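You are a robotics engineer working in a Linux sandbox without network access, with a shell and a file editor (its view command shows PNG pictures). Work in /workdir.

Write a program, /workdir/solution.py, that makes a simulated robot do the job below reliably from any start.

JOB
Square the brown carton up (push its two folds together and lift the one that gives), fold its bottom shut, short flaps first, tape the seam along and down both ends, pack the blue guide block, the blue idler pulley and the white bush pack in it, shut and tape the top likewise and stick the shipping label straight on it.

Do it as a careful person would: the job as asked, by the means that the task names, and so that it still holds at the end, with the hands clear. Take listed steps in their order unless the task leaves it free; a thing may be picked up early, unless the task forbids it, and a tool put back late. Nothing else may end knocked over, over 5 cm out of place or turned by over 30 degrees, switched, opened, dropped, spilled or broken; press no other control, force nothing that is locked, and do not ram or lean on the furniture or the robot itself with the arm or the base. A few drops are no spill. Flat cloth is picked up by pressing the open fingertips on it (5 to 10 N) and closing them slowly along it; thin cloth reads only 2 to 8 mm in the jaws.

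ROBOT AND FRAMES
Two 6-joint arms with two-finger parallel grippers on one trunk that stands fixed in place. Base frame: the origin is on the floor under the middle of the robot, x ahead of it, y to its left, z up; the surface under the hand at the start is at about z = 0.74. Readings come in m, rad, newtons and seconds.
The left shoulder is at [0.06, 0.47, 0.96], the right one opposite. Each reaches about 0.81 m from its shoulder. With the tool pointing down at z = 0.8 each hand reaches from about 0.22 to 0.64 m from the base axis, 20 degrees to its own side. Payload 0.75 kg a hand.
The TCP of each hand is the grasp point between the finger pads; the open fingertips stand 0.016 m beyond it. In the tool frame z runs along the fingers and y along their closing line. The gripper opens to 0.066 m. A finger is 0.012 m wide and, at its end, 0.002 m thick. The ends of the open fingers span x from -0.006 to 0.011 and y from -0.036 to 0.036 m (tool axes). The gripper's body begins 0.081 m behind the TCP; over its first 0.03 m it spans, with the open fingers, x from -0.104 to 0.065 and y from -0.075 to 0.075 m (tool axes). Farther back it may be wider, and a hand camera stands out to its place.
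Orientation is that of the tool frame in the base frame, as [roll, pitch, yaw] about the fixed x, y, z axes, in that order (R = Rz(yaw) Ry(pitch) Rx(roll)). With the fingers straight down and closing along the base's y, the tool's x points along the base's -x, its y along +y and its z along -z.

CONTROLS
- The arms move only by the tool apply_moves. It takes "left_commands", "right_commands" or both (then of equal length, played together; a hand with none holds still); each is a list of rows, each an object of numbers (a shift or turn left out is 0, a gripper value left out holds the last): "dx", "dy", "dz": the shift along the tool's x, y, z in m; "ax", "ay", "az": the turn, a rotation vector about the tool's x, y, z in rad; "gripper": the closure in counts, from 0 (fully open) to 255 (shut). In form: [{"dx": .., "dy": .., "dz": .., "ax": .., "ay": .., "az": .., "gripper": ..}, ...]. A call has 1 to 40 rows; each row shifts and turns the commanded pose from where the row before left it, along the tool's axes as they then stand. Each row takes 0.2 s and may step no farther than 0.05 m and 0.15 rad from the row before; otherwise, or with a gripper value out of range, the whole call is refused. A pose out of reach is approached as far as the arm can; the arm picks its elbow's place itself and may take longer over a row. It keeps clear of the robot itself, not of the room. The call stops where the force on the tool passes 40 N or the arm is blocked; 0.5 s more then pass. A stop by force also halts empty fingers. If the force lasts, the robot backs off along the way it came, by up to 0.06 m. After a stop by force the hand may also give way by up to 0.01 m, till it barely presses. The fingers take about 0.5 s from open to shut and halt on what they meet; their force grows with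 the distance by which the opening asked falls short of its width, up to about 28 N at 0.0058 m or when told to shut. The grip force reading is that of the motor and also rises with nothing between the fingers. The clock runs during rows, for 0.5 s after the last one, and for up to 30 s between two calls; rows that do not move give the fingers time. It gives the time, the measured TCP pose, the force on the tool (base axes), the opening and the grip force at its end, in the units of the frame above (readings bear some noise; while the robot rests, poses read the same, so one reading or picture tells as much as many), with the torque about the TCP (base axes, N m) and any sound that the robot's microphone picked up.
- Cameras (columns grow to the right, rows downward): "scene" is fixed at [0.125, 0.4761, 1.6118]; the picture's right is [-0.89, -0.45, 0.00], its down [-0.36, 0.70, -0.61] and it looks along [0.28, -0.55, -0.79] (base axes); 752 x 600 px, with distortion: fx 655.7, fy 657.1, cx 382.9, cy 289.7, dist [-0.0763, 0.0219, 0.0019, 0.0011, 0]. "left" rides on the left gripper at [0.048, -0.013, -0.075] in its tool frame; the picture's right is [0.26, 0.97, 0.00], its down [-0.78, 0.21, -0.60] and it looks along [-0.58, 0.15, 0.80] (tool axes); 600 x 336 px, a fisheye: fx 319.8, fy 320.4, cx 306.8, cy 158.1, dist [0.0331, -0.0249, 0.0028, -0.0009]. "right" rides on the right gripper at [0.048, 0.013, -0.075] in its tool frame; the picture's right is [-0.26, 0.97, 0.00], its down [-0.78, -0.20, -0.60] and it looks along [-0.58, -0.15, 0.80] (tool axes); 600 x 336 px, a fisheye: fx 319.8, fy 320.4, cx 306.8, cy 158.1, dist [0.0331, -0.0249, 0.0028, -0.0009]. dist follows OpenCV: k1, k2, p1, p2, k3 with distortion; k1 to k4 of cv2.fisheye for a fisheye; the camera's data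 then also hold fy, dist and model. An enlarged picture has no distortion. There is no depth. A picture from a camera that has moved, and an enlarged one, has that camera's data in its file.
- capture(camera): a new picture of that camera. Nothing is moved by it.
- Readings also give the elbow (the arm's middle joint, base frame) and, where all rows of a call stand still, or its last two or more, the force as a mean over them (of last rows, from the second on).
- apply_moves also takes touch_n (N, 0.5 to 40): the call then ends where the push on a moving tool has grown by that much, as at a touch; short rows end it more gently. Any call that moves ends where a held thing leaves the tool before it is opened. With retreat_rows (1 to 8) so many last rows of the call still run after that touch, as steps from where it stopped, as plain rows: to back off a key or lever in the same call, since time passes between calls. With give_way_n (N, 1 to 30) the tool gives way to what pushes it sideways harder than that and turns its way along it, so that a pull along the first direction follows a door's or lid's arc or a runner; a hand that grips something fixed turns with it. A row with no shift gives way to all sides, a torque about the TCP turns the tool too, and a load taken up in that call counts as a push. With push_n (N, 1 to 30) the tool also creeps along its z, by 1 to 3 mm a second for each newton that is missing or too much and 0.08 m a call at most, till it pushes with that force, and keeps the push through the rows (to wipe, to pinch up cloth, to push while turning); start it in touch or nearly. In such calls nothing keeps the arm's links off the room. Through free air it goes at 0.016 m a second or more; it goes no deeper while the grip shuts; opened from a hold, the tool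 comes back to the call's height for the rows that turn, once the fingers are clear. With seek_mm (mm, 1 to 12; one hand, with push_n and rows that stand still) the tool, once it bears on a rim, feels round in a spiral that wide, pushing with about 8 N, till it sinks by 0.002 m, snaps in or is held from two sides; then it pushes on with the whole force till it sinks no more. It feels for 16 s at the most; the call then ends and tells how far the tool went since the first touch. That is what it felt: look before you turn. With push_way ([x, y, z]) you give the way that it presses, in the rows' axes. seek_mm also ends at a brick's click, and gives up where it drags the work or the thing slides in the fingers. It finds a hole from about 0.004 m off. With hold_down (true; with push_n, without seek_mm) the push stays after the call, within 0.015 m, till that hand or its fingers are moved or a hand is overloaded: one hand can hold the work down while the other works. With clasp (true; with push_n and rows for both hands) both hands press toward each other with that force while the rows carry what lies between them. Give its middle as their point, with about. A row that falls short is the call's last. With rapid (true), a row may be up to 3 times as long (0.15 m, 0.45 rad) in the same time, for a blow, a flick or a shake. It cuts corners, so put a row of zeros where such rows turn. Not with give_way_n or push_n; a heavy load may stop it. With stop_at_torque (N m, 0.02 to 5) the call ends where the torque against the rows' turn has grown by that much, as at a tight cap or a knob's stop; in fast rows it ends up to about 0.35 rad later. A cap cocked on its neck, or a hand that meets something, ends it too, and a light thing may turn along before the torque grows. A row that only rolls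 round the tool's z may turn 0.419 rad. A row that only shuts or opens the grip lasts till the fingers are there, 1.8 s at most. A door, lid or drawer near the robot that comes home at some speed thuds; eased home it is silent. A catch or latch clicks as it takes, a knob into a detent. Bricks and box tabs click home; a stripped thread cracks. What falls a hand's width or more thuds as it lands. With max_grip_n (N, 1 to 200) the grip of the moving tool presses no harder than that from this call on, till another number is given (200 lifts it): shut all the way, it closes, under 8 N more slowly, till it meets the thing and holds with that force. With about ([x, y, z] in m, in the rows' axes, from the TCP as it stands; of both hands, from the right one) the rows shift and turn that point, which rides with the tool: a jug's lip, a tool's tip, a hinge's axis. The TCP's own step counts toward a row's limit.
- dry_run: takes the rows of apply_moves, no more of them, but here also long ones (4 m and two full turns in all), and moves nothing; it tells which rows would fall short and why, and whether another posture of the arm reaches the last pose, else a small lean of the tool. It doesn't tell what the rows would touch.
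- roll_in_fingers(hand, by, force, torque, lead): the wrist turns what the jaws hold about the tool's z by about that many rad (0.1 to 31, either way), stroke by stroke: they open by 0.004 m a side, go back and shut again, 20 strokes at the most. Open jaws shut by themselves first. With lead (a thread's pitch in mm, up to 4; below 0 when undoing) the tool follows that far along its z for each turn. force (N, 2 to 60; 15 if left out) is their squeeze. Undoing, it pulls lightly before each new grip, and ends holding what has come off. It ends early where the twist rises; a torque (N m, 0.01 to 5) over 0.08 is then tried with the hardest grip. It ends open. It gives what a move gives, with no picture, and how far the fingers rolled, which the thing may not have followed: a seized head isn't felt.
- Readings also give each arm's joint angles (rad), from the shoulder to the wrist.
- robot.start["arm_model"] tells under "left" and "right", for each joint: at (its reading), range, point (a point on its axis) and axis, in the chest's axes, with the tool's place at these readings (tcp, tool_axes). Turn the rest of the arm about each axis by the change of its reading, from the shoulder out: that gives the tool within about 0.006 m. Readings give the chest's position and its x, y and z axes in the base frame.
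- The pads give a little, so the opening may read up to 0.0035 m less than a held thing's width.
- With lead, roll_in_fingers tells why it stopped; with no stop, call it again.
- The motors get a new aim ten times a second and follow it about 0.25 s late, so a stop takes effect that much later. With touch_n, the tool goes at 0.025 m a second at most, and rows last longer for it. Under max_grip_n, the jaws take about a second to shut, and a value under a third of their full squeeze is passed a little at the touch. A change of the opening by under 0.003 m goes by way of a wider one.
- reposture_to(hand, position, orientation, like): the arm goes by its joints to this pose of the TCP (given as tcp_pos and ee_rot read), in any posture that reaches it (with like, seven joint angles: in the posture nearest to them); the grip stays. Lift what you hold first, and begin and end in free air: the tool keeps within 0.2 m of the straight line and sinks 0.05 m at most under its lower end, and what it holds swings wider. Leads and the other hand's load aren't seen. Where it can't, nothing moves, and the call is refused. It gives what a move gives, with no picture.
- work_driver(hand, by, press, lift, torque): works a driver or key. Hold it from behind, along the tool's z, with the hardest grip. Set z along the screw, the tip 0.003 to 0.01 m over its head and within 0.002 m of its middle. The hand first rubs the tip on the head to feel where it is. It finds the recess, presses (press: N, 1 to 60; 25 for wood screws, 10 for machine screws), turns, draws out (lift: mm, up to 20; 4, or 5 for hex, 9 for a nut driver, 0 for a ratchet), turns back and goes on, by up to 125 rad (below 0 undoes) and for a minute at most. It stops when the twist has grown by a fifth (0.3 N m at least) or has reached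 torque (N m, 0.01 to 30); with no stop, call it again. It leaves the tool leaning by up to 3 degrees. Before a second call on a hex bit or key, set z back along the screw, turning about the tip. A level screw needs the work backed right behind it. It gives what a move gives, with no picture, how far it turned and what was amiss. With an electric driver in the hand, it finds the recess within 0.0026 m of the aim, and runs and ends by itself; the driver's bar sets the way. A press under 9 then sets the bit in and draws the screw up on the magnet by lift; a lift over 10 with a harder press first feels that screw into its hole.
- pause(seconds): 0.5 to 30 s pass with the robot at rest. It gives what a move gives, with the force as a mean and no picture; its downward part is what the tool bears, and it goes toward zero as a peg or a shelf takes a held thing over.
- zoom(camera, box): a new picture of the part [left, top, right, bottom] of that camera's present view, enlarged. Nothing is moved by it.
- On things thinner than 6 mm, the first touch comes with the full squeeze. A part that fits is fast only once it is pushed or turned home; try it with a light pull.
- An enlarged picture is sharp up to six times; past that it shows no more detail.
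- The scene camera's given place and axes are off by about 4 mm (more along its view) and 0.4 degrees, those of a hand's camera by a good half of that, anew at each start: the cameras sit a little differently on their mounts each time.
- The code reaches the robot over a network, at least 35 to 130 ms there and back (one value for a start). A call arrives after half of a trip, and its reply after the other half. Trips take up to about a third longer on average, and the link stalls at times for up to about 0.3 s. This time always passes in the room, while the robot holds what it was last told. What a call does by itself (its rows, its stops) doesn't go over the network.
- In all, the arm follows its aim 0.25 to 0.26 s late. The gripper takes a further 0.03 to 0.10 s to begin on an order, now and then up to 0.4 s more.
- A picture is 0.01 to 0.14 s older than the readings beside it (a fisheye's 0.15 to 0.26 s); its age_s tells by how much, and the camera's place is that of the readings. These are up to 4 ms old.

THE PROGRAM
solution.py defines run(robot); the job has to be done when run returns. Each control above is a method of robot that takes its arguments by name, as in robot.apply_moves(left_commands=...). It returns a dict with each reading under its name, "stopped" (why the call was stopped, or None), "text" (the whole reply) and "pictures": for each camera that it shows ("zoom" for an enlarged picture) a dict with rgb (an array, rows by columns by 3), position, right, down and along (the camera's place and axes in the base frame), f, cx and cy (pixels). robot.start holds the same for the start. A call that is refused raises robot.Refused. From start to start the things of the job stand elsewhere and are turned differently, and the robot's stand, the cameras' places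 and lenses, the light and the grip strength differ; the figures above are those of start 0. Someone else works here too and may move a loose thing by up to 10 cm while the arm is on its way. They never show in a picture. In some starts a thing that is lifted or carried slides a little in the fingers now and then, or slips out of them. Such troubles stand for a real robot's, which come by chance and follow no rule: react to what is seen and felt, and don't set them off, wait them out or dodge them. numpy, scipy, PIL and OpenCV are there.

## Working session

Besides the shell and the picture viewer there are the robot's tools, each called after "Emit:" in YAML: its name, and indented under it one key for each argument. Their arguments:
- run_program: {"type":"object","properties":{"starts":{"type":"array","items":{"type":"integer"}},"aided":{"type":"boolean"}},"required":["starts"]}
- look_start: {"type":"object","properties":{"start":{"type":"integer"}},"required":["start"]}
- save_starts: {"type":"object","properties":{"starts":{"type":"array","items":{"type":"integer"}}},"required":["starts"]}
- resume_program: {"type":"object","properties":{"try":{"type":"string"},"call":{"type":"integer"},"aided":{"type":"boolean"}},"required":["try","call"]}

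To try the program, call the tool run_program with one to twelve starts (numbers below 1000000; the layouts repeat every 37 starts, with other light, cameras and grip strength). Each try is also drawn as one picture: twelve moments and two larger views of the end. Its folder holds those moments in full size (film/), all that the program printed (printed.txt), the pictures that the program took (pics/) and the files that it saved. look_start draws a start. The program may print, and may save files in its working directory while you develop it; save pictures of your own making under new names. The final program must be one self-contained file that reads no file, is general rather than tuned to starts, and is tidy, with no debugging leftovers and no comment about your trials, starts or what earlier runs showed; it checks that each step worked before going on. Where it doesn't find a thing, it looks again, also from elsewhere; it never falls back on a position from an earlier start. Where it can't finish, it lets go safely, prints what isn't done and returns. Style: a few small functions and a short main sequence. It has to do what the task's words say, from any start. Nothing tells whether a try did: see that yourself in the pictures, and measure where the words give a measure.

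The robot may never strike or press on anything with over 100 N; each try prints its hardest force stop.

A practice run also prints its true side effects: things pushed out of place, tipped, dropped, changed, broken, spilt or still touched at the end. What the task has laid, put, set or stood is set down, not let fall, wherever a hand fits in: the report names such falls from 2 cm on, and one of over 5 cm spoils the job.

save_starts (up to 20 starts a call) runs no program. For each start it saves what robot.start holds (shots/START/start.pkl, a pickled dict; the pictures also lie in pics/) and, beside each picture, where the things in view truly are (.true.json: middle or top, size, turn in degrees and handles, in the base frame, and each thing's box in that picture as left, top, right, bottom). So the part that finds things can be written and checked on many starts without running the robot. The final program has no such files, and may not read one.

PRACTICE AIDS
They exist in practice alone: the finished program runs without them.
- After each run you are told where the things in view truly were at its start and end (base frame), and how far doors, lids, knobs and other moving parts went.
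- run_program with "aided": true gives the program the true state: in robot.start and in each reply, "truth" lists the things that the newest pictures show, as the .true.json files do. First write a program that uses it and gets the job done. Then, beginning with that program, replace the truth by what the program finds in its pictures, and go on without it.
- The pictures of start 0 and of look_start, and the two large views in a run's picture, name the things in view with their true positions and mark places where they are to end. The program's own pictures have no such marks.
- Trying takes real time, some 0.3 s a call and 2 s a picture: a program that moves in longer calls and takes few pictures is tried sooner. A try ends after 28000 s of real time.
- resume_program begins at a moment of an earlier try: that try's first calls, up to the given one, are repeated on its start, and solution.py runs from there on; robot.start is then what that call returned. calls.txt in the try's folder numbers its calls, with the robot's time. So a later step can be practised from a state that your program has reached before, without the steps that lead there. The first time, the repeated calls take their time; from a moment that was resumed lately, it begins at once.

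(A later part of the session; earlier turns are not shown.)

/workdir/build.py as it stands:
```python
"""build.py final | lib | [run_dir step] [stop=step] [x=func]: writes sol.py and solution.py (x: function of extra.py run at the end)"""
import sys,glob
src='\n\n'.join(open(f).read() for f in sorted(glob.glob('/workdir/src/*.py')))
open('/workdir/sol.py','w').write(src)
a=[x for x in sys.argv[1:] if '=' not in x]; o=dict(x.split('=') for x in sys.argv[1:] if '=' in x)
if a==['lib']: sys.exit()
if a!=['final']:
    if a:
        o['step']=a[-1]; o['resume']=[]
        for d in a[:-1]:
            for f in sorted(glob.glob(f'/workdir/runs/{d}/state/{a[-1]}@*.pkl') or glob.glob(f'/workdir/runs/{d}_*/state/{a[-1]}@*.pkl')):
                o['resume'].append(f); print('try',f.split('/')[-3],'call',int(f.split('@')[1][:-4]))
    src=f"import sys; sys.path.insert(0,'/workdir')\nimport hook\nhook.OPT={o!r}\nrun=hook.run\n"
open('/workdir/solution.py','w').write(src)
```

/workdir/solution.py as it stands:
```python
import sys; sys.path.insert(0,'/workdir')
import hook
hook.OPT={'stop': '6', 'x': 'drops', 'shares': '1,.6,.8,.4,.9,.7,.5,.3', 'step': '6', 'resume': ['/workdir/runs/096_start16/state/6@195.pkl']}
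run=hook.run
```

```bash
cd /workdir && cat src/e_gun.py src/h_tape.py src/z_main.py hook.py extra.py
```

```text
# ------------------------------------------------------------------ the tape gun

GUN_GRIP = Pose(vec(-0.07, -0.027, 0.005), pointing(0, 47, 180))
GUN_HOLD = Pose(vec(-0.063, -0.027, 0.007), pointing(0, 42, 180))
GUN_MASS_CENTRE, GUN_WEIGHT = vec(0.0, -0.015, 0.029), 4.4
GUN_PARK, GUN_SPOT = Place(0.52, -0.61, 0), Place(0.45, -0.52, 0)


def gun_pose(grip, roller, axes, force=ZERO, speed=SLOW):
    """The hand's pose that puts the gun's roller at a point, bears the gun and presses the roller with a force."""
    to_tip, weight = axes @ (grip.tip - ROLLER), GUN_WEIGHT * Z
    twist = np.cross(force, to_tip) + np.cross(axes @ (GUN_MASS_CENTRE - grip.tip), weight)
    return Pose(roller + to_tip, axes @ grip.axes, SHUT, force + weight, twist, speed)


def gun_over(place, grip, height, speed=SLOW):
    return gun_pose(grip, place.to_world(ROLLER) + height * Z, place.axes, speed=speed)


def has_gun(arm):
    return 0.012 < arm.gap < 0.03


def gun_grasp(arm, place):
    """The grasp on the handle, swung a little if the wrist's limits ask for it; None if it is out of reach."""
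    grasp = gripping(place, GUN_GRIP).but(gap=0.05)
    swung = [grasp.but(axes=turn(Z, swing) @ grasp.axes) for swing in (0, 3, -3, 6, -6, 9, -9, 12, -12)]
    return next((pose for pose in swung if arm.reaches(pose, pose.but(0.12 * Z))), None)


def find_gun(bench):
    """How and where the gun lies, seen from close by if possible."""
    def close_by(shapes):
        place = bench.places[GUN.name]
        return identify(bench.look_closely(bench.right, place.at(-0.05), 0.34), shapes, place, 0.04, 20)

    sighting = close_by([GUN._replace(proof=0.65)])
    if not sighting:
        sighting = bench.find(SHAPES[GUN.name], 0.7, 180)
        sighting = close_by(SHAPES[GUN.name]) or sighting
    bench.places[GUN.name] = sighting[1]
    return sighting


def by_roll(shape, place):
    """Ways up and down that take a gun on its edge by the roll and lay it over onto its plate."""
    side = np.sign(shape.roll)
    for lean, yaw in itertools.product((0, 20, -20, 40, -40), (0, 180)):
        grip = Pose(vec(0, -0.004 * side, 0.054), pointing(yaw, 90 + lean)).backed(0.024)
        over = turn(X, -42 * side)
        up = gripping(place, grip)
        down = gripping(GUN_SPOT.shifted(0, -0.06 * side), Pose(over @ grip.tip + 0.019 * Z, over @ grip.axes))
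        yield [up, up.but(0.05 * Z)], [down.but(0.06 * Z), down]


def by_handle(shape, place):
    """Ways that hang the gun up by the end of its handle and lay it down again, nose first, plate underneath."""
    def at(place, side, yaw, lean, angle):
        return Pose(place.at(0.11, -0.027 * side, 0.012) - place.axes @ turn(Y, angle) @ (0.275 - 0.015 * sin(angle), 0, 0),
                    pointing(place.yaw + yaw, 90 + lean))

    for lean, yaw, turned in itertools.product((0, 20, -20, 40, -40), (0, 180), (20, -20)):
        up, spot = at(place, cos(shape.roll), yaw, lean, 0), GUN_SPOT._replace(yaw=turned)
        down = [at(spot, 1, yaw + shape.roll, -20 * cos(yaw + shape.roll), angle) for angle in range(75, -1, -15)]
        yield [up, up.but(0.08 * Z)], [down[0].but(0.06 * Z), *down]


def by_roller(shape, place):
    """Ways that draw the gun by its roller past the front of the robot, so that its handle comes within reach."""
    for yaw in range(0, 360, 30):
        up = Pose(place.at(ROLLER[0], ROLLER[1] * cos(shape.roll), 0.025), pointing(yaw, 90))
        down = up._replace(tip=GUN_SPOT.at(-0.1, 0, 0.028))
        yield [up, up.but(0.006 * Z)], [down]


def fetch_gun(bench, shape, place):
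    """Bring a gun that lies awkwardly to where it can be gripped for use."""
    def merit(ways):
        room = clearance(ways[0][0].to_world(hand_points(OPEN)), obstacles(bench, GUN))
        return all(arm.reaches(*way) for way in ways), min(room, 0.005)

    arm, kinds = bench.right, [by_roll] if abs(shape.roll) == 90 else [by_handle, by_roller]
    up, down = max(((within_reach(arm, up, most=lean), down) for kind in kinds for lean in (0, 30)
                    for up, down in kind(shape, place)), key=merit)
    grasp = up[0].but(gap=OPEN, speed=SLOW)
    bench.perform({arm: [overhead(arm, grasp.backed(0.06), 0.08), grasp.backed(0.06)]}, bench.headroom)
    bench.settle(arm)
    bench.move({arm: [grasp, *(pose.but(gap=SHUT, speed=SLOW) for pose in [grasp] * 3 + up)]})
    if arm.gap > 0.012:
        bench.perform({arm: [pose.but(speed=SLOW) for pose in down]}, down[0].tip[2])
    away = arm.aim.backed(0.06, gap=OPEN)
    bench.move({arm: [arm.aim.but(gap=OPEN)] * 2 + [away, overhead(arm, away, 0.08)]})
    bench.places[GUN.name] = GUN_SPOT


def take_gun(bench):
    arm = bench.right
    for _ in range(9):
        shape, place = find_gun(bench)
        grasp = gun_grasp(arm, place)
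        if shape.roll or not grasp or abs(place.yaw) > 50 or clearance(grasp.to_world(HAND_BODY), obstacles(bench, GUN)) < 0.01:
            fetch_gun(bench, shape, place)
            continue
        bench.perform({arm: [grasp.but(0.12 * Z), grasp.but(0.05 * Z), grasp.but(speed=SLOW)]}, bench.headroom)
        bench.move({arm: [grasp.but(gap=SHUT)] * 4 + [gun_over(place, GUN_GRIP, 0.06).but(axes=grasp.axes)]})
        if has_gun(arm):
            return
        bench.move({arm: [grasp.but(0.12 * Z)]})
    raise Failed("the tape gun cannot be picked up")


def lay_gun(bench, place):
    arm, down = bench.right, gun_grasp(bench.right, place) or gripping(place, GUN_GRIP).but(gap=0.05)
    above = gun_over(place, GUN_GRIP, 0.06).but(axes=down.axes)
    bench.travel({arm: [above, down]}, above.tip[2])
    if has_gun(arm):
        bench.move({arm: [above.but(-0.03 * Z), down.but(gap=SHUT, speed=CREEP)]})
        bench.move({arm: [arm.aim.slack(gap=0.05)] * 2 + [down.but(0.06 * Z, speed=SLOW), down.but(0.12 * Z)]})
    bench.places[GUN.name] = place


def put_gun(bench, goal):
    """See to it that the gun lies at the goal."""
    for _ in range(6):
        if has_gun(bench.right):
            lay_gun(bench, goal)
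        shape, place = find_gun(bench)
        if not shape.roll and place.is_near(goal, 0.025, 18):
            return
        take_gun(bench)
    raise Failed("the tape gun cannot be put in its place")


def make_room(bench):
    clear_goods(bench)
    if bench.places[GUN.name].to_world(GUN.corners)[:, 1].max() > GUN_PARK.y + 0.07:
        put_gun(bench, GUN_PARK)
# ------------------------------------------------------------------ taping

ROLLER_RADIUS, HANDLE_END = 0.013, vec(-0.18, -0.027, 0.029)
SHOWN = -0.135, 0.045, 95
TAPE_LEG = np.linspace(0.005, 0.045, 12)


def rolling(hold, place, top, along, up, slant, forwards=0, down=0):
    """The gun with its roller by the seam, slanted up from the seam's direction and pressed on."""
    axes = place.axes @ turn(X, slant) @ np.column_stack([-Y, Z, -X])
    return gun_pose(hold, place.at(0, along, top + up), axes, place.axes @ (0, forwards, -down))


def tape_ways(hold, place, top):
    """For the right end, the top and the left end: the gun's way there, its way along, and which way it presses."""
    edge, lift = HALF_LENGTH + CARD, ROLLER_RADIUS
    end = edge + lift
    faces = (([(-end - 0.03, 0.02, 148), (-end - 0.02, -0.042, 148), (-end, -0.042, 148, 8)],
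              [(-end, 0.008, 150, 8), (-end, 0.03, 145, 4)], Y),
             ([(-0.1, 0.03, 115), (-0.1, lift, 98, 0, 11)], [(-0.04, lift, 88, 0, 11)], -Z),
             ([], [(edge, lift, 80, 0, 11)], -Z),
             ([(end + 0.004, lift, 60), (end + 0.002, -0.01, 38), (end - 0.006, -0.014, 33, -8)],
              [(end - 0.006, -0.068, 33, -8), (end + 0.02, -0.065, 35), (end + 0.07, -0.05, 60), (end + 0.1, 0, 80)], -Y))
    return [([rolling(hold, place, top, *stage) for stage in there], [rolling(hold, place, top, *stage) for stage in along],
             place.axes @ way) for there, along, way in faces]


def pressing_top(arm, place, top, x, y, swing, gap, force):
    """Waypoints that bring the fingertips down on the shut carton."""
    down = Pose(place.at(x, y, top + 0.006), arm.radial(place.at(), 48 + min(swing, 0) / 3, swing), gap, -force * Z, speed=SLOW)
    return within_reach(arm, [down.slack(0.09 * Z), down.slack(0.05 * Z), down.but(0.02 * Z), down])


def seen_hold(bench, place, top):
    """How the gun lies in the right hand, from where the left camera sees its roller over the seam; or None."""
    def taped(across, low, high):
        patch = cuboid(across, [SHOWN[0]], top + SHOWN[1] + np.arange(low, high, 0.002))
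        return view.sample("tape", place.to_world(shifts[:, None] + patch)).mean(axis=1)

    view = bench.look(bench.left)
    shifts = cuboid(np.arange(-0.05, 0.05, 0.001), [0], np.arange(-0.03, 0.03, 0.002))
    band, flank = np.arange(-0.022, 0.023, 0.002), np.arange(0.025, 0.032, 0.002)
    merit = taped(band, -0.01, 0.02) - taped([*flank, *-flank], -0.01, 0.02) - taped(band, -0.022, -0.013)
    if merit.max() < 0.4:
        return None
    across, _, up = shifts[merit.argmax()] - (bench.right.pose.tip - bench.right.aim.tip) @ place.axes
    droop = rotation(-Y * across / (ROLLER - HANDLE_END)[0])
    return Pose(HANDLE_END + droop @ (GUN_HOLD.tip - HANDLE_END) + up * X, droop @ GUN_HOLD.axes)


def roll_tape(bench, faces, aside):
    """Roll the gun over the faces unless it snags or is lost; the left hand steps aside for it half way."""
    left, right = bench.arms

    def follows(way):
        return bench.move({right: way}) and has_gun(right) and (right.aim.tip - right.pose.tip) @ faces[0][2] < 0.03

    for there, along, push in faces:
        if there:
            right.trim = ZERO
            if not follows(there):
                return
        else:
            bench.move({left: aside})
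        bench.bear(right, push)
        if not follows(along):
            return


def run_tape(bench, place, top):
    left, right = bench.arms
    beside, shown = rolling(GUN_HOLD, place, top, -0.19, 0.07, 90), rolling(GUN_HOLD, place, top, *SHOWN)
    astride = pressing_top(left, place, top, 0, 0.07, 15, OPEN, 11)
    aside = pressing_top(left, place, top, 0.065, 0.02, -25, SHUT, 13)
    take_gun(bench)
    bench.travel({left: astride + aside}, TABLE + top + 0.11)
    bench.move({left: astride})
    bench.travel({right: sum((there + along for there, along, _ in tape_ways(GUN_HOLD, place, top)), [beside, shown])}, TABLE)
    bench.move({right: [shown]})
    hold = has_gun(right) and seen_hold(bench, place, top)
    if hold:
        roll_tape(bench, tape_ways(hold, place, top), [astride[1], astride[1].but(gap=SHUT), *aside[1:]])
    above = rolling(GUN_HOLD, place, top, np.clip(place.to_local(right.aim.tip)[1], -0.18, 0.18), 0.07, 90)
    bench.move({right: [above]})
    bench.move({left: [left.aim.slack(0.05 * Z), aside[0].but(place.axes @ (0.1, 0.04, 0), speed=FAST)]})
    bench.fold_up(left)
    bench.move({right: [beside.but(speed=0.12)]})


def view_of_end(bench, arm, place, height):
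    """A view of the carton's end wall on the arm's side, at this height."""
    target = place.at(0, arm.side * HALF_LENGTH, height)
    for out, up, across, roll in itertools.product((0.14, 0.1), (0.15, 0.2, 0.26), (0, -0.06, -0.12, 0.06), (0, 40, -40, 90, -90)):
        pose = eye_pose(arm, target + place.axes @ (across, arm.side * out, up), target, roll)
        if pose.tip[2] > bench.headroom - 0.01 and arm.reaches(pose):
            bench.travel({arm: [pose]}, HIGH)
            view = bench.look(arm)
            bench.fold_up(arm)
            return view
    raise Failed("the end of the carton cannot be looked at")


def shows_tape(view, place, alongs, heights):
    """Whether the middle of a face is warmer in colour, or more glossy, than the card to both sides of it."""
    def excess(tone):
        values = view.sample(tone, place.to_world(cuboid((-0.012, 0.012, -0.05, 0.05), alongs, heights))).reshape(2, 2, -1)
        return values[0].max(axis=0) - values[1].max(axis=0)

    return np.mean((excess("warm") > 0.08) | (excess("light") > 0.15)) > 0.7


def is_taped(bench, arm, place, top):
    """Whether tape runs along the arm's half of the seam and down that end."""
    view, end = view_of_end(bench, arm, place, top - 0.03), arm.side * (HALF_LENGTH + CARD)
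    return shows_tape(view, place, np.linspace(end / 3, end, 16), [top]) and shows_tape(view, place, [end], top - TAPE_LEG)


def tape_seam(bench, top):
    place = placed(bench, STATION, top, LONG_IN)
    for _ in range(6):
        run_tape(bench, place, top)
        put_gun(bench, GUN_PARK)
        place = placed(bench, STATION, top, FLAPS_DOWN)
        if all(is_taped(bench, arm, place, top) for arm in bench.arms):
            return
    raise Failed("the tape does not stick")
# ------------------------------------------------------------------ the job

def return_gun(bench):
    carton = bench.places[FLAT.name].to_world(bench.carton.corners)
    put_gun(bench, bench.gun_home.clear_of(carton, GUN.corners, 0.02, (0, -0.025)))


def let_go(bench):
    """Put down whatever the hands hold and take them clear of the table."""
    with contextlib.suppress(Failed):
        if holds(bench):
            set_aside(bench)
        if has_gun(bench.right):
            lay_gun(bench, GUN_PARK)
    with contextlib.suppress(Failed):
        bench.fold_up(*bench.arms)


STEPS = [("find the carton", calibrate),
         ("find the other things", survey),
         ("make room", make_room),
         ("square the carton up", square_up),
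         ("stand it on end", stand_on_end),
         ("fold the bottom shut", lambda bench: close_flaps(bench, BOTTOM_UP)),
         ("tape the bottom", lambda bench: tape_seam(bench, BOTTOM_UP)),
         ("turn the carton over", turn_over),
         ("pack the goods", pack_goods),
         ("fold the top shut", lambda bench: close_flaps(bench, UPRIGHT)),
         ("tape the top", lambda bench: tape_seam(bench, UPRIGHT)),
         ("stick the label on", stick_label),
         ("put the tape gun back", return_gun)]


def run(robot):
    bench = Bench(robot)
    for done, (_, step) in enumerate(STEPS):
        try:
            step(bench)
        except (Failed, robot.Refused) as trouble:
            print(f"Stopped: {trouble}. Not done: {', '.join(name for name, _ in STEPS[done:])}.")
            break
    let_go(bench)
import sys,os,pickle,time,traceback,shutil
import sol
from sol import *
np.set_printoptions(precision=3,suppress=True,linewidth=220)
OPT={}
class S: th=2; C=None; stale=''; n=0; T={}; fresh=set(); clock=0; log=None; b=None
def log(*a): print(*a,file=S.log,flush=True)
def say(*a): print(*a); log(*a)
def mm(v): return ','.join('%.0f'%(1000*x) for x in v)
def who():
    f=sys._getframe(2); o=[]
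    while f and len(o)<2:
        if f.f_code.co_name not in ('call','mv','send','play','move','travel','perform','look','run','<lambda>','call_','play_','move_','<module>','_run_code','_run_module_as_main','_run_module_code','run_path'): o.append(f.f_code.co_name)
        f=f.f_back
    return '<'.join(o)
def tplaces(T):
    o={}
    for th,k,dy,off in ((BLOCK,'blue guide block',90,0),(PULLEY,'blue idler pulley',0,0),(PACK,'white bush pack',0,0),(LABEL,'shipping label',90,0),(FLAT,'brown carton',90,(0,-.085)),(GUN,'red tape gun',0,0)):
        if k not in T: continue
        t=T[k]; p=Place(*t['centre'][:2],t['yaw']+dy)
        if off: p=Place(*p.at(*off)[:2],p.yaw)
        if th is GUN: p=Place(*Place(*t['handles'][0][:2],p.yaw).at(.124,.027)[:2],p.yaw)
        o[th.name]=p
    return o
def cpose(T,fresh=None):
    """true middle of the walls, axes (bottom->top, toward left wall, front->back) and wall angle"""
    fresh=fresh or S.fresh or set(T); th=S.th
    for n,f in (('left wall',0),('right wall',0),('back wall',180)):
        if n in fresh: th=S.th=abs(f-T[n]['now'])
    u=vec(0,-cos(th),sin(th)); n=vec(0,sin(th),cos(th))*.00175; A=[];B=[]
    for w,c,h in (('front',-.085*u-.00175*Z,.0505),('back',.085*u+.00175*Z,.0505),('left',.12*Y+n,.047),('right',-.12*Y-n,.047)):
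        for k,key,p in (('brown carton' if w=='front' else w+' wall','centre',c),(w+' top flap','pivot',c+h*X),(w+' bottom flap','pivot',c-h*X)):
            if k in fresh: A.append(p); B.append(T[k][key])
    A=np.array(A);B=np.array(B)
    if len(A)>2 and np.linalg.svd(A-A.mean(0))[1][1]>.01:
        R=Rotation.align_vectors(B-B.mean(0),A-A.mean(0))[0].as_matrix(); S.C=(B.mean(0)-R@A.mean(0),R); S.stale=''
    else: S.stale='?'
    return S.C
def truth():
    T=S.T; o=''
    if T and cpose(T):
        c,R=S.C; o+=f"C{S.stale} {mm(c)} y{wrap(bearing(R[:,1])-90):.0f} up{np.degrees(np.arctan2(R[2,0],R[2,2])):.0f} p{np.degrees(np.arcsin(R[2,1])):.0f} w{S.th:.0f}"
    for n in sorted(S.fresh):
        if abs(T[n].get('now',0))>=1 and 'wall' not in n: o+=' %s%d'%(''.join(w[0] for w in n.split()[:2]),T[n]['now'])
    return o
_call,_play,_locate=Rig.call,Rig.play,sol.locate
def call_(s,control,**k):
    if control=='reposture_to': log('    FLIP',k['hand'],who())
    r=_call(s,control,**k); S.n+=1; S.clock=r.get('clock',S.clock)
    if 'truth' in r:
        S.fresh={t['name'].replace('brown carton ','') for t in r['truth']}
        for t in r['truth']: S.T[t['name'].replace('brown carton ','')]=t
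    known=('left_','right_','chest','clock','truth','pictures','text','stopped','left joints allow','right joints allow','taken','stops so')
    ex={a:b for a,b in r.items() if not a.startswith(known) and 'times;' not in a}
    if ex or r['stopped']: (log if list(ex)==['heard'] and not r['stopped'] else say)('  ! call',S.n,who(),r['stopped'] or '',ex)
    if control=='apply_moves' and 'scene' in r.get('pictures',{}): cv2.imwrite(f'my/m{S.n:03d}.jpg',r['pictures']['scene']['rgb'][:,:,::-1])
    if control=='capture':
        c=k['camera']; p=r['pictures'][c]; cv2.imwrite(f'my/{S.n:03d}_{c}.png',p['rgb'][:,:,::-1])
        pickle.dump({'cam':{k:v for k,v in p.items() if k!='rgb'},'T':S.T,'fresh':S.fresh,'b':s,'who':who()},open(f'my/{S.n:03d}_{c}.pkl','wb')); log(f'[{S.n}] pic {c}',who())
    return r
def play_(s,orders):
    ok=_play(s,orders); o=f'[{S.n}] {S.clock:.0f}s {who()}'
    for a in s.arms:
        if a in orders or a.aim.push.any(): o+=f' | {a.name[0]} {mm(a.pose.tip)} e {mm(a.pose.tip-a.aim.tip)} f {mm(a.force/1000)} o{a.gap*1000:.0f}'
    g=S.T.get('red tape gun')
    if 'red tape gun' in S.fresh and 60<g['tilt']<120 and cpose(S.T):
        c,R=S.C; P=Place(c[0],c[1],wrap(bearing(R[:,1])-90,180)); h=P.to_local(vec(*g['handles'][0])); d=P.to_local(vec(*g['centre']))-h
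        sl=np.degrees(np.arctan2(-d[2],-d[1]))+10.2; r=h+turn(X,sl)@vec(0,-.234,-.034); r[0]=h[0]+2.4*d[0]
        n=P.axes.T@s.right.pose.axes@GUN_GRIP.axes.T@X
        o+=f" ROLLER {mm(r-Z*(c[2]-TABLE+.0525))} sl{sl:.0f} hand{np.degrees(np.arctan2(-n[2],-n[1])):.0f} F {mm(P.axes.T@s.right.force/1000)} t{g['tilt']}"
    else:
      for a in s.arms:
        for k in ('red tape gun','blue guide block','blue idler pulley','white bush pack','shipping label'):
            if k in S.fresh and a.gap<.06 and norm(a.pose.tip-S.T[k]['centre'])<.1: o+=f" <{k.split()[-1]} "+' '.join(mm((x-a.pose.tip)@a.pose.axes) for x in [S.T[k]['centre']]+S.T[k].get('handles',[]))+f" t{S.T[k]['tilt']}>"
    log(o,'||',truth()); return ok
def locate_(view,thing,place,reach,swing):
    p,m=_locate(view,thing,place,reach,swing); t=tplaces(S.T).get(thing.name)
    if 'carton' in thing.name and S.T and cpose(S.T):
        c,R=S.C; t=Place(c[0],c[1],bearing(R[:,1])-90)
        if thing.corners[:,0].max()>.13: t=Place(*t.at(0,-.085*(1-cos(S.th)))[:2],t.yaw)
    if 'fit_errors' not in who(): m>.28 and log(f'    see {thing.name}{thing.corners[:,2].max()*1000:.0f}/{thing.roll} {mm(p[:2])} y{p.yaw:.1f} m{m:.2f}',f'ERR {mm(vec(*p[:2])-t[:2])} y{wrap(p.yaw-t.yaw,180):.1f}' if t else '')
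    return p,m
_fit=sol.fit_errors
def fit_(b,views,place):
    r=_fit(b,views,place); p=b.places['carton']; S.fit=' '.join(str(int(100*edge_rays(v,p,.005)[0].mean())) for v in views); log('    FIT',len(views),r,S.fit,[mm(a.joint_error) for a in b.arms],[mm(a.camera_error) for a in b.arms],mm(b.scene_error)); return r
sol.fit_errors=fit_
Rig.__getstate__=lambda s:{k:v for k,v in s.__dict__.items() if k!='robot'}
_move=Rig.move
def move_(s,plan):
    if not any(w in who() for w in OPT.get('fine','-').split(',')): return _move(s,plan)
    for i in range(max(map(len,plan.values()))):
        ok=_move(s,{a:[p[min(i,len(p)-1)]] for a,p in plan.items()})
        if 'snap' in OPT:
            for c in OPT['snap'].split(','): peek(s,s.places['carton'].at(.03,.02,.11) if c=='zbox' else getattr(s,c[1:]).pose.to_world(.03*Z)) if c[0]=='z' else s.call('capture',camera=c)
        if not ok: break
    return ok
def peek(b,point,half=70):
    if not hasattr(S,'v'): S.v=b.look()
    r,c=S.v.project(point); r,c=int(np.clip(r,half,599-half)),int(np.clip(c,half,751-half))
    p=b.call('zoom',camera='scene',box=[c-half,r-half,c+half,r+half])['pictures']['zoom']
    cv2.imwrite(f'my/{S.n:03d}_zoom.png',cv2.resize(p['rgb'][:,:,::-1],(400,400),interpolation=cv2.INTER_AREA))
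def run(robot):
    Rig.move=move_
    Rig.call,Rig.play,sol.locate=call_,play_,locate_
    os.makedirs('my',exist_ok=True); os.makedirs('state',exist_ok=True); S.log=open('log.txt','w'); shutil.copy('/workdir/sol.py','sol.txt')
    steps=getattr(sol,'STEPS',[]); first=0
    if 'resume' in OPT:
        c=[pickle.load(open(f,'rb')) for f in OPT['resume']]
        b,S.n,S.T=min(c,key=lambda x:sum(norm(a.read_tcp-robot.start[a.name+'_tcp_pos']) for a in x[0].arms)); b.robot=robot; first=int(OPT.get('as',OPT['step'])); b.__dict__.setdefault('load',None); b.__dict__.setdefault('carton',standing_box(BOTTOM_UP,*LONG_IN) if first>4 else FLAT); upgrade(b)
    else:
        b=Bench(robot)
        for t in robot.start.get('truth',[]): S.T[t['name'].replace('brown carton ','')]=t
    S.b=b
    def keep(i):
        if i!=first: b.wait(.5)
        pickle.dump((b,S.n,S.T),open(f'state/{i}@{S.n}.pkl','wb'))
    try:
        for i in range(first,int(OPT.get('stop',len(steps)))+1):
            keep(i)
            if i==int(OPT.get('stop',len(steps))): break
            log('=====',i,steps[i][0]); steps[i][1](b)
        if 'x' in OPT:
            import extra; getattr(extra,OPT['x'])(b)
        say(f'DONE {S.clock:.0f}s call {S.n}',truth())
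    except Failed as e: say(f'FAILED step {i} call {S.n} {S.clock:.0f}s:',e,truth()); log(traceback.format_exc())
    except Exception: say(traceback.format_exc()[-900:])
def upgrade(b):
    for a in b.arms:
        if not hasattr(a,'sent'): a.sent=Pose(a.sent_tcp,a.sent_axes); a.arrivals=0
        if len(a.camera_error)==3: a.camera_error=np.r_[a.camera_error@np.array([[.26*a.side,.97,0],[-.78,.21*a.side,-.6],[-.58,.15*a.side,.8]]).T,0,0,0]
    return b
def view(f):
    d=pickle.load(open(f[:-3]+'pkl','rb')); b=upgrade(d['b']); n=f.split('_')[-1][:-4]
    v=View(dict(d['cam'],rgb=cv2.imread(f[:-3]+'png')[:,:,::-1]),b.tints[n],getattr(b,n,None)).correct(b.scene_error); v.d=d; return v
_ot=Arm.legs_to
def ot_(a,poses,over):
    try: return _ot(a,poses,over)
    except Failed:
        for p in poses: log('   ',mm(p.tip),'STAND' if p.meets_stand() else '',*['%.2f %s'%(a.margin(q),q.round(1)) for q in a.postures(p)])
        raise
Arm.legs_to=ot_
from hook import *
def ends(b,top=BOTTOM_UP):
    p=b.places['carton']
    for a in b.arms:
        t=p.at(0,a.side*.12,top-.04)
        for d,h,x,r in itertools.product((.14,.1),(.12,.16,.2),(0,-.06,-.12,.06),(0,40,-40,90,-90)):
            pose=eye_pose(a,t+p.axes@(x,a.side*d,h),t,r)
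            if a.reaches(pose) and pose.tip[2]>TABLE+top+.02: break
        log('eye',d,h,x,r); b.travel({a:[pose]},HIGH); b.look(a); b.stand_clear([a],WHOLE_TABLE)

def drops(b):
    import hook,sol
    a=b.right; _f=sol.fetch_gun
    def f(b,s,p):
        g=S.T['red tape gun']; say('  FETCH',S.n,s.roll,mm(p[:2]),round(p.yaw),'true',g['yaw'],g['tilt']); _f(b,s,p)
    sol.fetch_gun=f; top=UPRIGHT if b.carton.size[2]<.18 else BOTTOM_UP
    for share in eval(hook.OPT.get('shares','1,.6,.8,.4')):
        take_gun(b); p=b.places['carton']
        goal=rolling(GUN_HOLD,p,top,-.19,.07,90); q=a.posture_for(sum((t+l for t,l,_ in tape_ways(GUN_HOLD,p,top)),[goal]))
        b.travel({a:[a.forward(a.aim_joints+share*(q-a.aim_joints)).but(gap=SHUT,push=4*Z)]},TABLE)
        b.move({a:[a.aim.but(gap=.034)]*4}); b.move({a:[a.aim.but(gap=OPEN)]*4}); say('DROPPED',share)
        take_gun(b); lay_gun(b,GUN_PARK)
```

```bash
cd /workdir && python3 build.py final && python3 -c "import solution" && wc -l solution.py && cat lg.sh sq.sh && ./lg.sh 099_start16 | cut -c1-170 | head -60
```

```text
1790 solution.py
#!/bin/bash
# lg.sh run [from-call] [lines]
f=$(ls -d /workdir/runs/$1* | head -1)/log.txt
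awk -v n=${2:-0} '/^\[/{k=substr($1,2)+0} k>=n' $f | grep -v ' pic \|stand_clear' | sed '/^Traceback/,$d' | sed -E 's/s [a-z_<>]+ \|/ |/; s/ \|\| / /' | cut -c1-260 | head -${3:-60}
#!/bin/bash
# sq.sh run [from]: who-sequence of the log
awk -v n=${2:-0} '/^\[/{k=substr($1,2)+0} k>=n' /workdir/runs/$1/log.txt | grep -v "stand_clear\| pic \|FLIP\|see \|look_closely" | sed '/^Traceback/,$d' | awk '/^=====/{printf "\n%s: ",$2;next} /^\[/{split($3,a,"<"); if(a[1]!=p) printf "%s%s ",a[1],$1; p=a[1]; next} /heard|stopped/{printf "!%s ", ($0~/left the tool/?"SLIP":$0~/stopped/?"STOP":$0~/thud/?"thud":"")}' | fold -w 4000 | head -${3:-20}
[196] 440 | r 432,-560,979 e -1,-0,-2 f -4,2,-1 o66 C 385,-154,876 y41 up-90 p-0 w88 bb51 bt1 fb51 lb91 rb96
    see tape gun53/0 524,-610 y-2.5 m0.82 ERR 5,-3 y-0.5
[199] 447 | r 452,-632,862 e -1,2,-3 f -1,0,0 o50 C 385,-154,876 y41 up-90 p-0 w88 bb51 bt1 fb51 lb91 rb96
[200] 449 | r 454,-635,747 e 2,-1,2 f -5,2,11 o50 <gun 41,-22,8 -27,-2,-56 t0> C 385,-154,876 y41 up-90 p-0 w88 bb51 bt1 fb51 lb91 rb96
[201] 452 | r 454,-634,802 e 1,-1,-3 f 2,-2,-8 o22 <gun 41,-20,11 -26,-1,-54 t1> C 385,-154,876 y41 up-90 p-0 w88 bb51 bt1 fb51 lb91 rb96
[203] 462 | r 552,-314,1157 e 3,-0,-13 f 0,-0,-7 o22 ROLLER -19,-198,51 sl90 hand91 F 0,-0,-7 t84 C 385,-154,876 y41 up-90 p-0 w88 bb51 bt1 fb51 lb91 rb96
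  ! call 204 drops  {'heard': 'thud, thud'}
[204] 464 | r 549,-315,1165 e 1,-1,-5 f 1,-0,-1 o34 C 385,-154,876 y41 up-90 p-0 w88 bb51 bt1 fb51 lb91 rb96
[205] 466 | r 550,-314,1168 e 1,-0,-2 f -1,-1,-2 o66 C 385,-154,876 y41 up-90 p-0 w88 bb51 bt1 fb51 lb91 rb96
DROPPED 1
[206] 471 | r 434,-562,979 e 0,0,-2 f 1,-0,1 o66 C 385,-154,876 y41 up-90 p-0 w88 bb51 bt1 fb51 lb91 rb96
    see tape gun53/0 712,-361 y130.5 m0.87 ERR -6,4 y0.5
    see tape gun111/90 696,-371 y152.0 m0.59 ERR -21,-7 y22.0
    see tape gun108/-90 704,-365 y147.0 m0.73 ERR -14,-0 y17.0
[212] 483 | r 566,-384,983 e -3,2,-5 f -5,1,-1 o66 C 385,-154,876 y41 up-90 p-0 w88 bb51 bt1 fb51 lb91 rb96
    see tape gun53/0 711,-360 y130.0 m0.87 ERR -6,4 y0.0
    see tape gun48/180 716,-361 y150.5 m0.42 ERR -2,4 y20.5
    see tape gun111/90 694,-368 y150.5 m0.56 ERR -24,-4 y20.5
    see tape gun108/-90 700,-360 y146.5 m0.66 ERR -18,4 y16.5
  FETCH 214 0 711,-360 130 true 130.0 0
[215] 488 | r 669,-244,902 e 0,-0,0 f -2,0,1 o66 C 385,-154,876 y41 up-90 p-0 w88 bb51 bt1 fb51 lb91 rb96
[216] 490 | r 666,-245,815 e -3,-1,-6 f 1,0,2 o66 C 385,-154,876 y41 up-90 p-0 w88 bb51 bt1 fb51 rb96
[217] 491 | r 668,-245,820 e -0,-2,-2 f -8,-2,1 o66 C 385,-154,876 y41 up-90 p-0 w88 bb51 bt1 fb51 rb96
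[218] 492 | r 669,-242,821 e 1,2,-0 f -7,-3,1 o66 C 385,-154,876 y41 up-90 p-0 w88 bb51 bt1 fb51 rb96
[219] 493 | r 668,-241,821 e 0,3,-0 f 5,2,-0 o66 C 385,-154,876 y41 up-90 p-0 w88 bb51 bt1 fb51 rb96
[220] 496 | r 689,-241,770 e 1,-5,-1 f -3,-3,-2 o2 C 385,-154,876 y41 up-90 p-0 w88 bb51 bt1 fb51 rb96
[221] 499 | r 668,-241,904 e 0,2,-3 f -7,-3,0 o66 C 385,-154,876 y41 up-90 p-0 w88 bb51 bt1 fb51 lb91 rb96
[222] 503 | r 353,-483,982 e 0,-1,1 f -0,-0,1 o66 C 385,-154,876 y41 up-90 p-0 w88 bb51 fb51 lb91 rb96
    see tape gun53/0 716,-339 y119.0 m0.87 ERR -5,6 y0.0
    see tape gun111/90 700,-354 y141.0 m0.54 ERR -20,-9 y22.0
    see tape gun108/-90 707,-347 y137.0 m0.75 ERR -13,-2 y18.0
[228] 515 | r 563,-378,985 e -1,-4,-3 f -4,1,-1 o66 C 385,-154,876 y41 up-90 p-0 w88 bb51 bt1 fb51 lb91 rb96
    see tape gun53/0 716,-339 y119.0 m0.88 ERR -5,6 y0.0
    see tape gun48/180 719,-340 y139.5 m0.44 ERR -1,5 y20.5
    see tape gun111/90 695,-352 y143.0 m0.55 ERR -26,-7 y24.0
    see tape gun108/-90 707,-347 y136.5 m0.70 ERR -13,-2 y17.5
  FETCH 230 0 716,-339 119 true 119.0 0
    819,-470,892 
    819,-470,812 
FAILED step 6 call 230 516s: the right hand cannot work at [ 0.819 -0.47   0.812] C 385,-154,876 y41 up-90 p-0 w88 bb51 bt1 fb51 lb91 rb96
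```

Emit:
run_program:
  starts: [17,18]

```text
start 17: the program crashed; ended at 649 s after 275 calls; force stops 2, the hardest at 40 N; side effects: none; picture: runs/100_start17/film.png
truly, at the start (base frame, m): brown carton middle [0.442, -0.159, 0.742], turned -92.0 degrees; blue guide block middle [0.423, 0.096, 0.754], turned 134.0 degrees; brown carton inside top [0.397, -0.158, 0.828], turned -92.0 degrees; blue idler pulley middle [0.29, 0.136, 0.753], turned -84.0 degrees; white bush pack middle [0.458, 0.234, 0.755], turned -33.0 degrees; shipping label middle [0.587, 0.093, 0.815], turned -121.0 degrees; brown carton left bottom flap middle [0.353, -0.122, 0.749], turned to 0.0 degrees (shut 90.0, open 0.0); brown carton front bottom flap middle [0.348, -0.157, 0.742], turned to 0.0 degrees (shut 90.0, open 0.0); brown carton left wall middle [0.443, -0.124, 0.749], turned to 2.0 degrees (shut 90.0, open 0.0); brown carton back bottom flap middle [0.343, -0.326, 0.752], turned to 0.0 degrees (shut 90.0, open 0.0); brown carton back wall middle [0.437, -0.329, 0.752], turned to 178.0 degrees (shut 90.0, open 0.0); brown carton left top flap middle [0.533, -0.127, 0.749], turned to 0.0 degrees (shut 90.0, open 0.0); brown carton front top flap middle [0.536, -0.162, 0.742], turned to 0.0 degrees (shut 90.0, open 0.0); brown carton back top flap middle [0.53, -0.332, 0.752], turned to 0.0 degrees (shut 90.0, open 0.0)
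truly, at the end (base frame, m): brown carton middle [0.401, -0.215, 0.876], turned -33.0 degrees; blue guide block middle [0.546, 0.306, 0.754], turned -179.0 degrees; brown carton inside top [0.449, -0.142, 0.921], turned -33.0 degrees; blue idler pulley middle [0.288, 0.226, 0.753], turned -97.0 degrees; white bush pack middle [0.458, 0.234, 0.755], turned -33.0 degrees; shipping label middle [0.587, 0.093, 0.815], turned -121.0 degrees; red tape gun middle [0.487, -0.614, 0.769], turned 1.0 degrees
truly, parts that move: brown carton left bottom flap turns from 90 (shut) to 0 (open) degrees: 0 at the start, 0 to 151 on the way, 90.7 at the end; brown carton front bottom flap turns from 90 (shut) to 0 (open) degrees: 0 at the start, 0 to 90.3 on the way, 53.4 at the end; brown carton left wall turns from 90 (shut) to 0 (open) degrees: 2 at the start, 2 to 135 on the way, 88.6 at the end; brown carton back bottom flap turns from 90 (shut) to 0 (open) degrees: 0 at the start, -7.9 to 22.2 on the way, -2 at the end; brown carton back wall turns from 90 (shut) to 0 (open) degrees: 178 at the start, 45 to 178 on the way, 91.4 at the end; brown carton left top flap turns from 90 (shut) to 0 (open) degrees: 0 at the start, -1.4 to 0.2 on the way, -1.3 at the end; brown carton front top flap turns from 90 (shut) to 0 (open) degrees: 0 at the start, -4 to 9.7 on the way, -2.8 at the end; brown carton back top flap turns from 90 (shut) to 0 (open) degrees: 0 at the start, -6 to 17.4 on the way, 6.3 at the end
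Stopped: the right hand cannot work at [ 0.466 -0.258  0.897]. Not done: tape the bottom, turn the carton over, pack the goods, fold the top shut, tape the top, stick the label on, put the tape gun back.
Traceback (most recent call last):
  File "solution.py", line 1790, in run
    let_go(bench)
    ~~~~~~^^^^^^^
  File "solution.py", line 1764, in let_go
    bench.fold_up(*bench.arms)
    ~~~~~~~~~~~~~^^^^^^^^^^^^^
  File "solution.py", line 741, in fold_up
    self.travel({arm: [folded(arm, 0)] for arm in arms if not is_folded(arm, np.degrees(arm.joints[0]))}, PARKED)
    ~~~~~~~~~~~^^^^^^^^^^^^^^^^^^^^^^^^^^^^^^^^^^^^^^^^^^^^^^^^^^^^^^^^^^^^^^^^^^^^^^^^^^^^^^^^^^^^^^^^^^^^^^^^^^
  File "solution.py", line 452, in travel
    if self.play({arm: own[0] for arm, own in legs.items()}) and (
       ~~~~~~~~~^^^^^^^^^^^^^^^^^^^^^^^^^^^^^^^^^^^^^^^^^^^^
  File "solution.py", line 419, in play
    if not self.send({arm: own[first:first + ROWS_PER_CALL] for arm, own in steps.items()}):
           ~~~~~~~~~^^^^^^^^^^^^^^^^^^^^^^^^^^^^^^^^^^^^^^^^^^^^^^^^^^^^^^^^^^^^^^^^^^^^^^^
  File "solution.py", line 402, in send
    reply = self.call("apply_moves", **{arm.name + "_commands": [arm.row(*step) for step in own]
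  File "solution.py", line 383, in call
    reply = getattr(self.robot, control)(**arguments)
Refused: row 7 steps farther than a row can; nothing moved

start 18: the program ran to its end; ended at 1454 s after 532 calls; force stops 0; side effects: none; picture: runs/100_start18/film.png
truly, at the start (base frame, m): brown carton middle [0.432, -0.145, 0.742], turned -83.0 degrees; blue guide block middle [0.393, 0.131, 0.754], turned -91.0 degrees; brown carton inside top [0.388, -0.151, 0.828], turned -83.0 degrees; blue idler pulley middle [0.296, 0.038, 0.753], turned 131.0 degrees; white bush pack middle [0.413, 0.258, 0.755], turned 106.0 degrees; shipping label middle [0.565, 0.106, 0.815], turned -102.0 degrees; brown carton left bottom flap middle [0.339, -0.121, 0.749], turned to 0.0 degrees (shut 90.0, open 0.0); brown carton front bottom flap middle [0.339, -0.156, 0.742], turned to 0.0 degrees (shut 90.0, open 0.0); brown carton left wall middle [0.428, -0.111, 0.749], turned to 2.0 degrees (shut 90.0, open 0.0); brown carton back bottom flap middle [0.359, -0.325, 0.752], turned to 0.0 degrees (shut 90.0, open 0.0); brown carton left top flap middle [0.517, -0.1, 0.749], turned to 0.0 degrees (shut 90.0, open 0.0); brown carton back wall middle [0.452, -0.314, 0.752], turned to 178.0 degrees (shut 90.0, open 0.0); brown carton front top flap middle [0.525, -0.134, 0.742], turned to 0.0 degrees (shut 90.0, open 0.0); brown carton right bottom flap middle [0.367, -0.36, 0.745], turned to -0.0 degrees (shut 90.0, open 0.0); brown carton right wall middle [0.456, -0.349, 0.745], turned to 2.0 degrees (shut 90.0, open 0.0); label feeder middle [0.59, 0.101, 0.777], turned -102.0 degrees
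truly, at the end (base frame, m): brown carton middle [0.317, -0.214, 0.876], turned -49.0 degrees; blue guide block middle [0.554, 0.259, 0.754], turned -180.0 degrees; brown carton inside top [0.383, -0.158, 0.921], turned -49.0 degrees; blue idler pulley middle [0.295, 0.22, 0.753], turned -46.0 degrees; white bush pack middle [0.413, 0.258, 0.755], turned 106.0 degrees; shipping label middle [0.565, 0.106, 0.815], turned -102.0 degrees; brown carton front bottom flap middle [0.344, -0.191, 0.953], turned to 53.8 degrees (shut 90.0, open 0.0); brown carton left bottom flap middle [0.333, -0.101, 0.923], turned to 90.9 degrees (shut 90.0, open 0.0); brown carton left wall middle [0.306, -0.068, 0.876], turned to 87.7 degrees (shut 90.0, open 0.0); brown carton front top flap middle [0.318, -0.214, 0.783], turned to 0.5 degrees (shut 90.0, open 0.0); brown carton left top flap middle [0.306, -0.068, 0.787], turned to -0.0 degrees (shut 90.0, open 0.0)
truly, parts that move: brown carton left bottom flap turns from 90 (shut) to 0 (open) degrees: 0 at the start, 0 to 149.2 on the way, 90.9 at the end; brown carton front bottom flap turns from 90 (shut) to 0 (open) degrees: 0 at the start, 0 to 91 on the way, 53.8 at the end; brown carton left wall turns from 90 (shut) to 0 (open) degrees: 2 at the start, 2 to 135 on the way, 87.7 at the end; brown carton back bottom flap turns from 90 (shut) to 0 (open) degrees: 0 at the start, -70.9 to 26.2 on the way, -40.8 at the end; brown carton left top flap turns from 90 (shut) to 0 (open) degrees: 0 at the start, 0 to 0 on the way, -0 at the end; brown carton back wall turns from 90 (shut) to 0 (open) degrees: 178 at the start, 45 to 178 on the way, 92.3 at the end; brown carton front top flap turns from 90 (shut) to 0 (open) degrees: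 0 at the start, -0.3 to 10.5 on the way, 0.5 at the end; brown carton right bottom flap turns from 90 (shut) to 0 (open) degrees: -0 at the start, -0 to 158.5 on the way, 96.8 at the end
Stopped: the tape does not stick. Not done: tape the bottom, turn the carton over, pack the goods, fold the top shut, tape the top, stick the label on, put the tape gun back.
```

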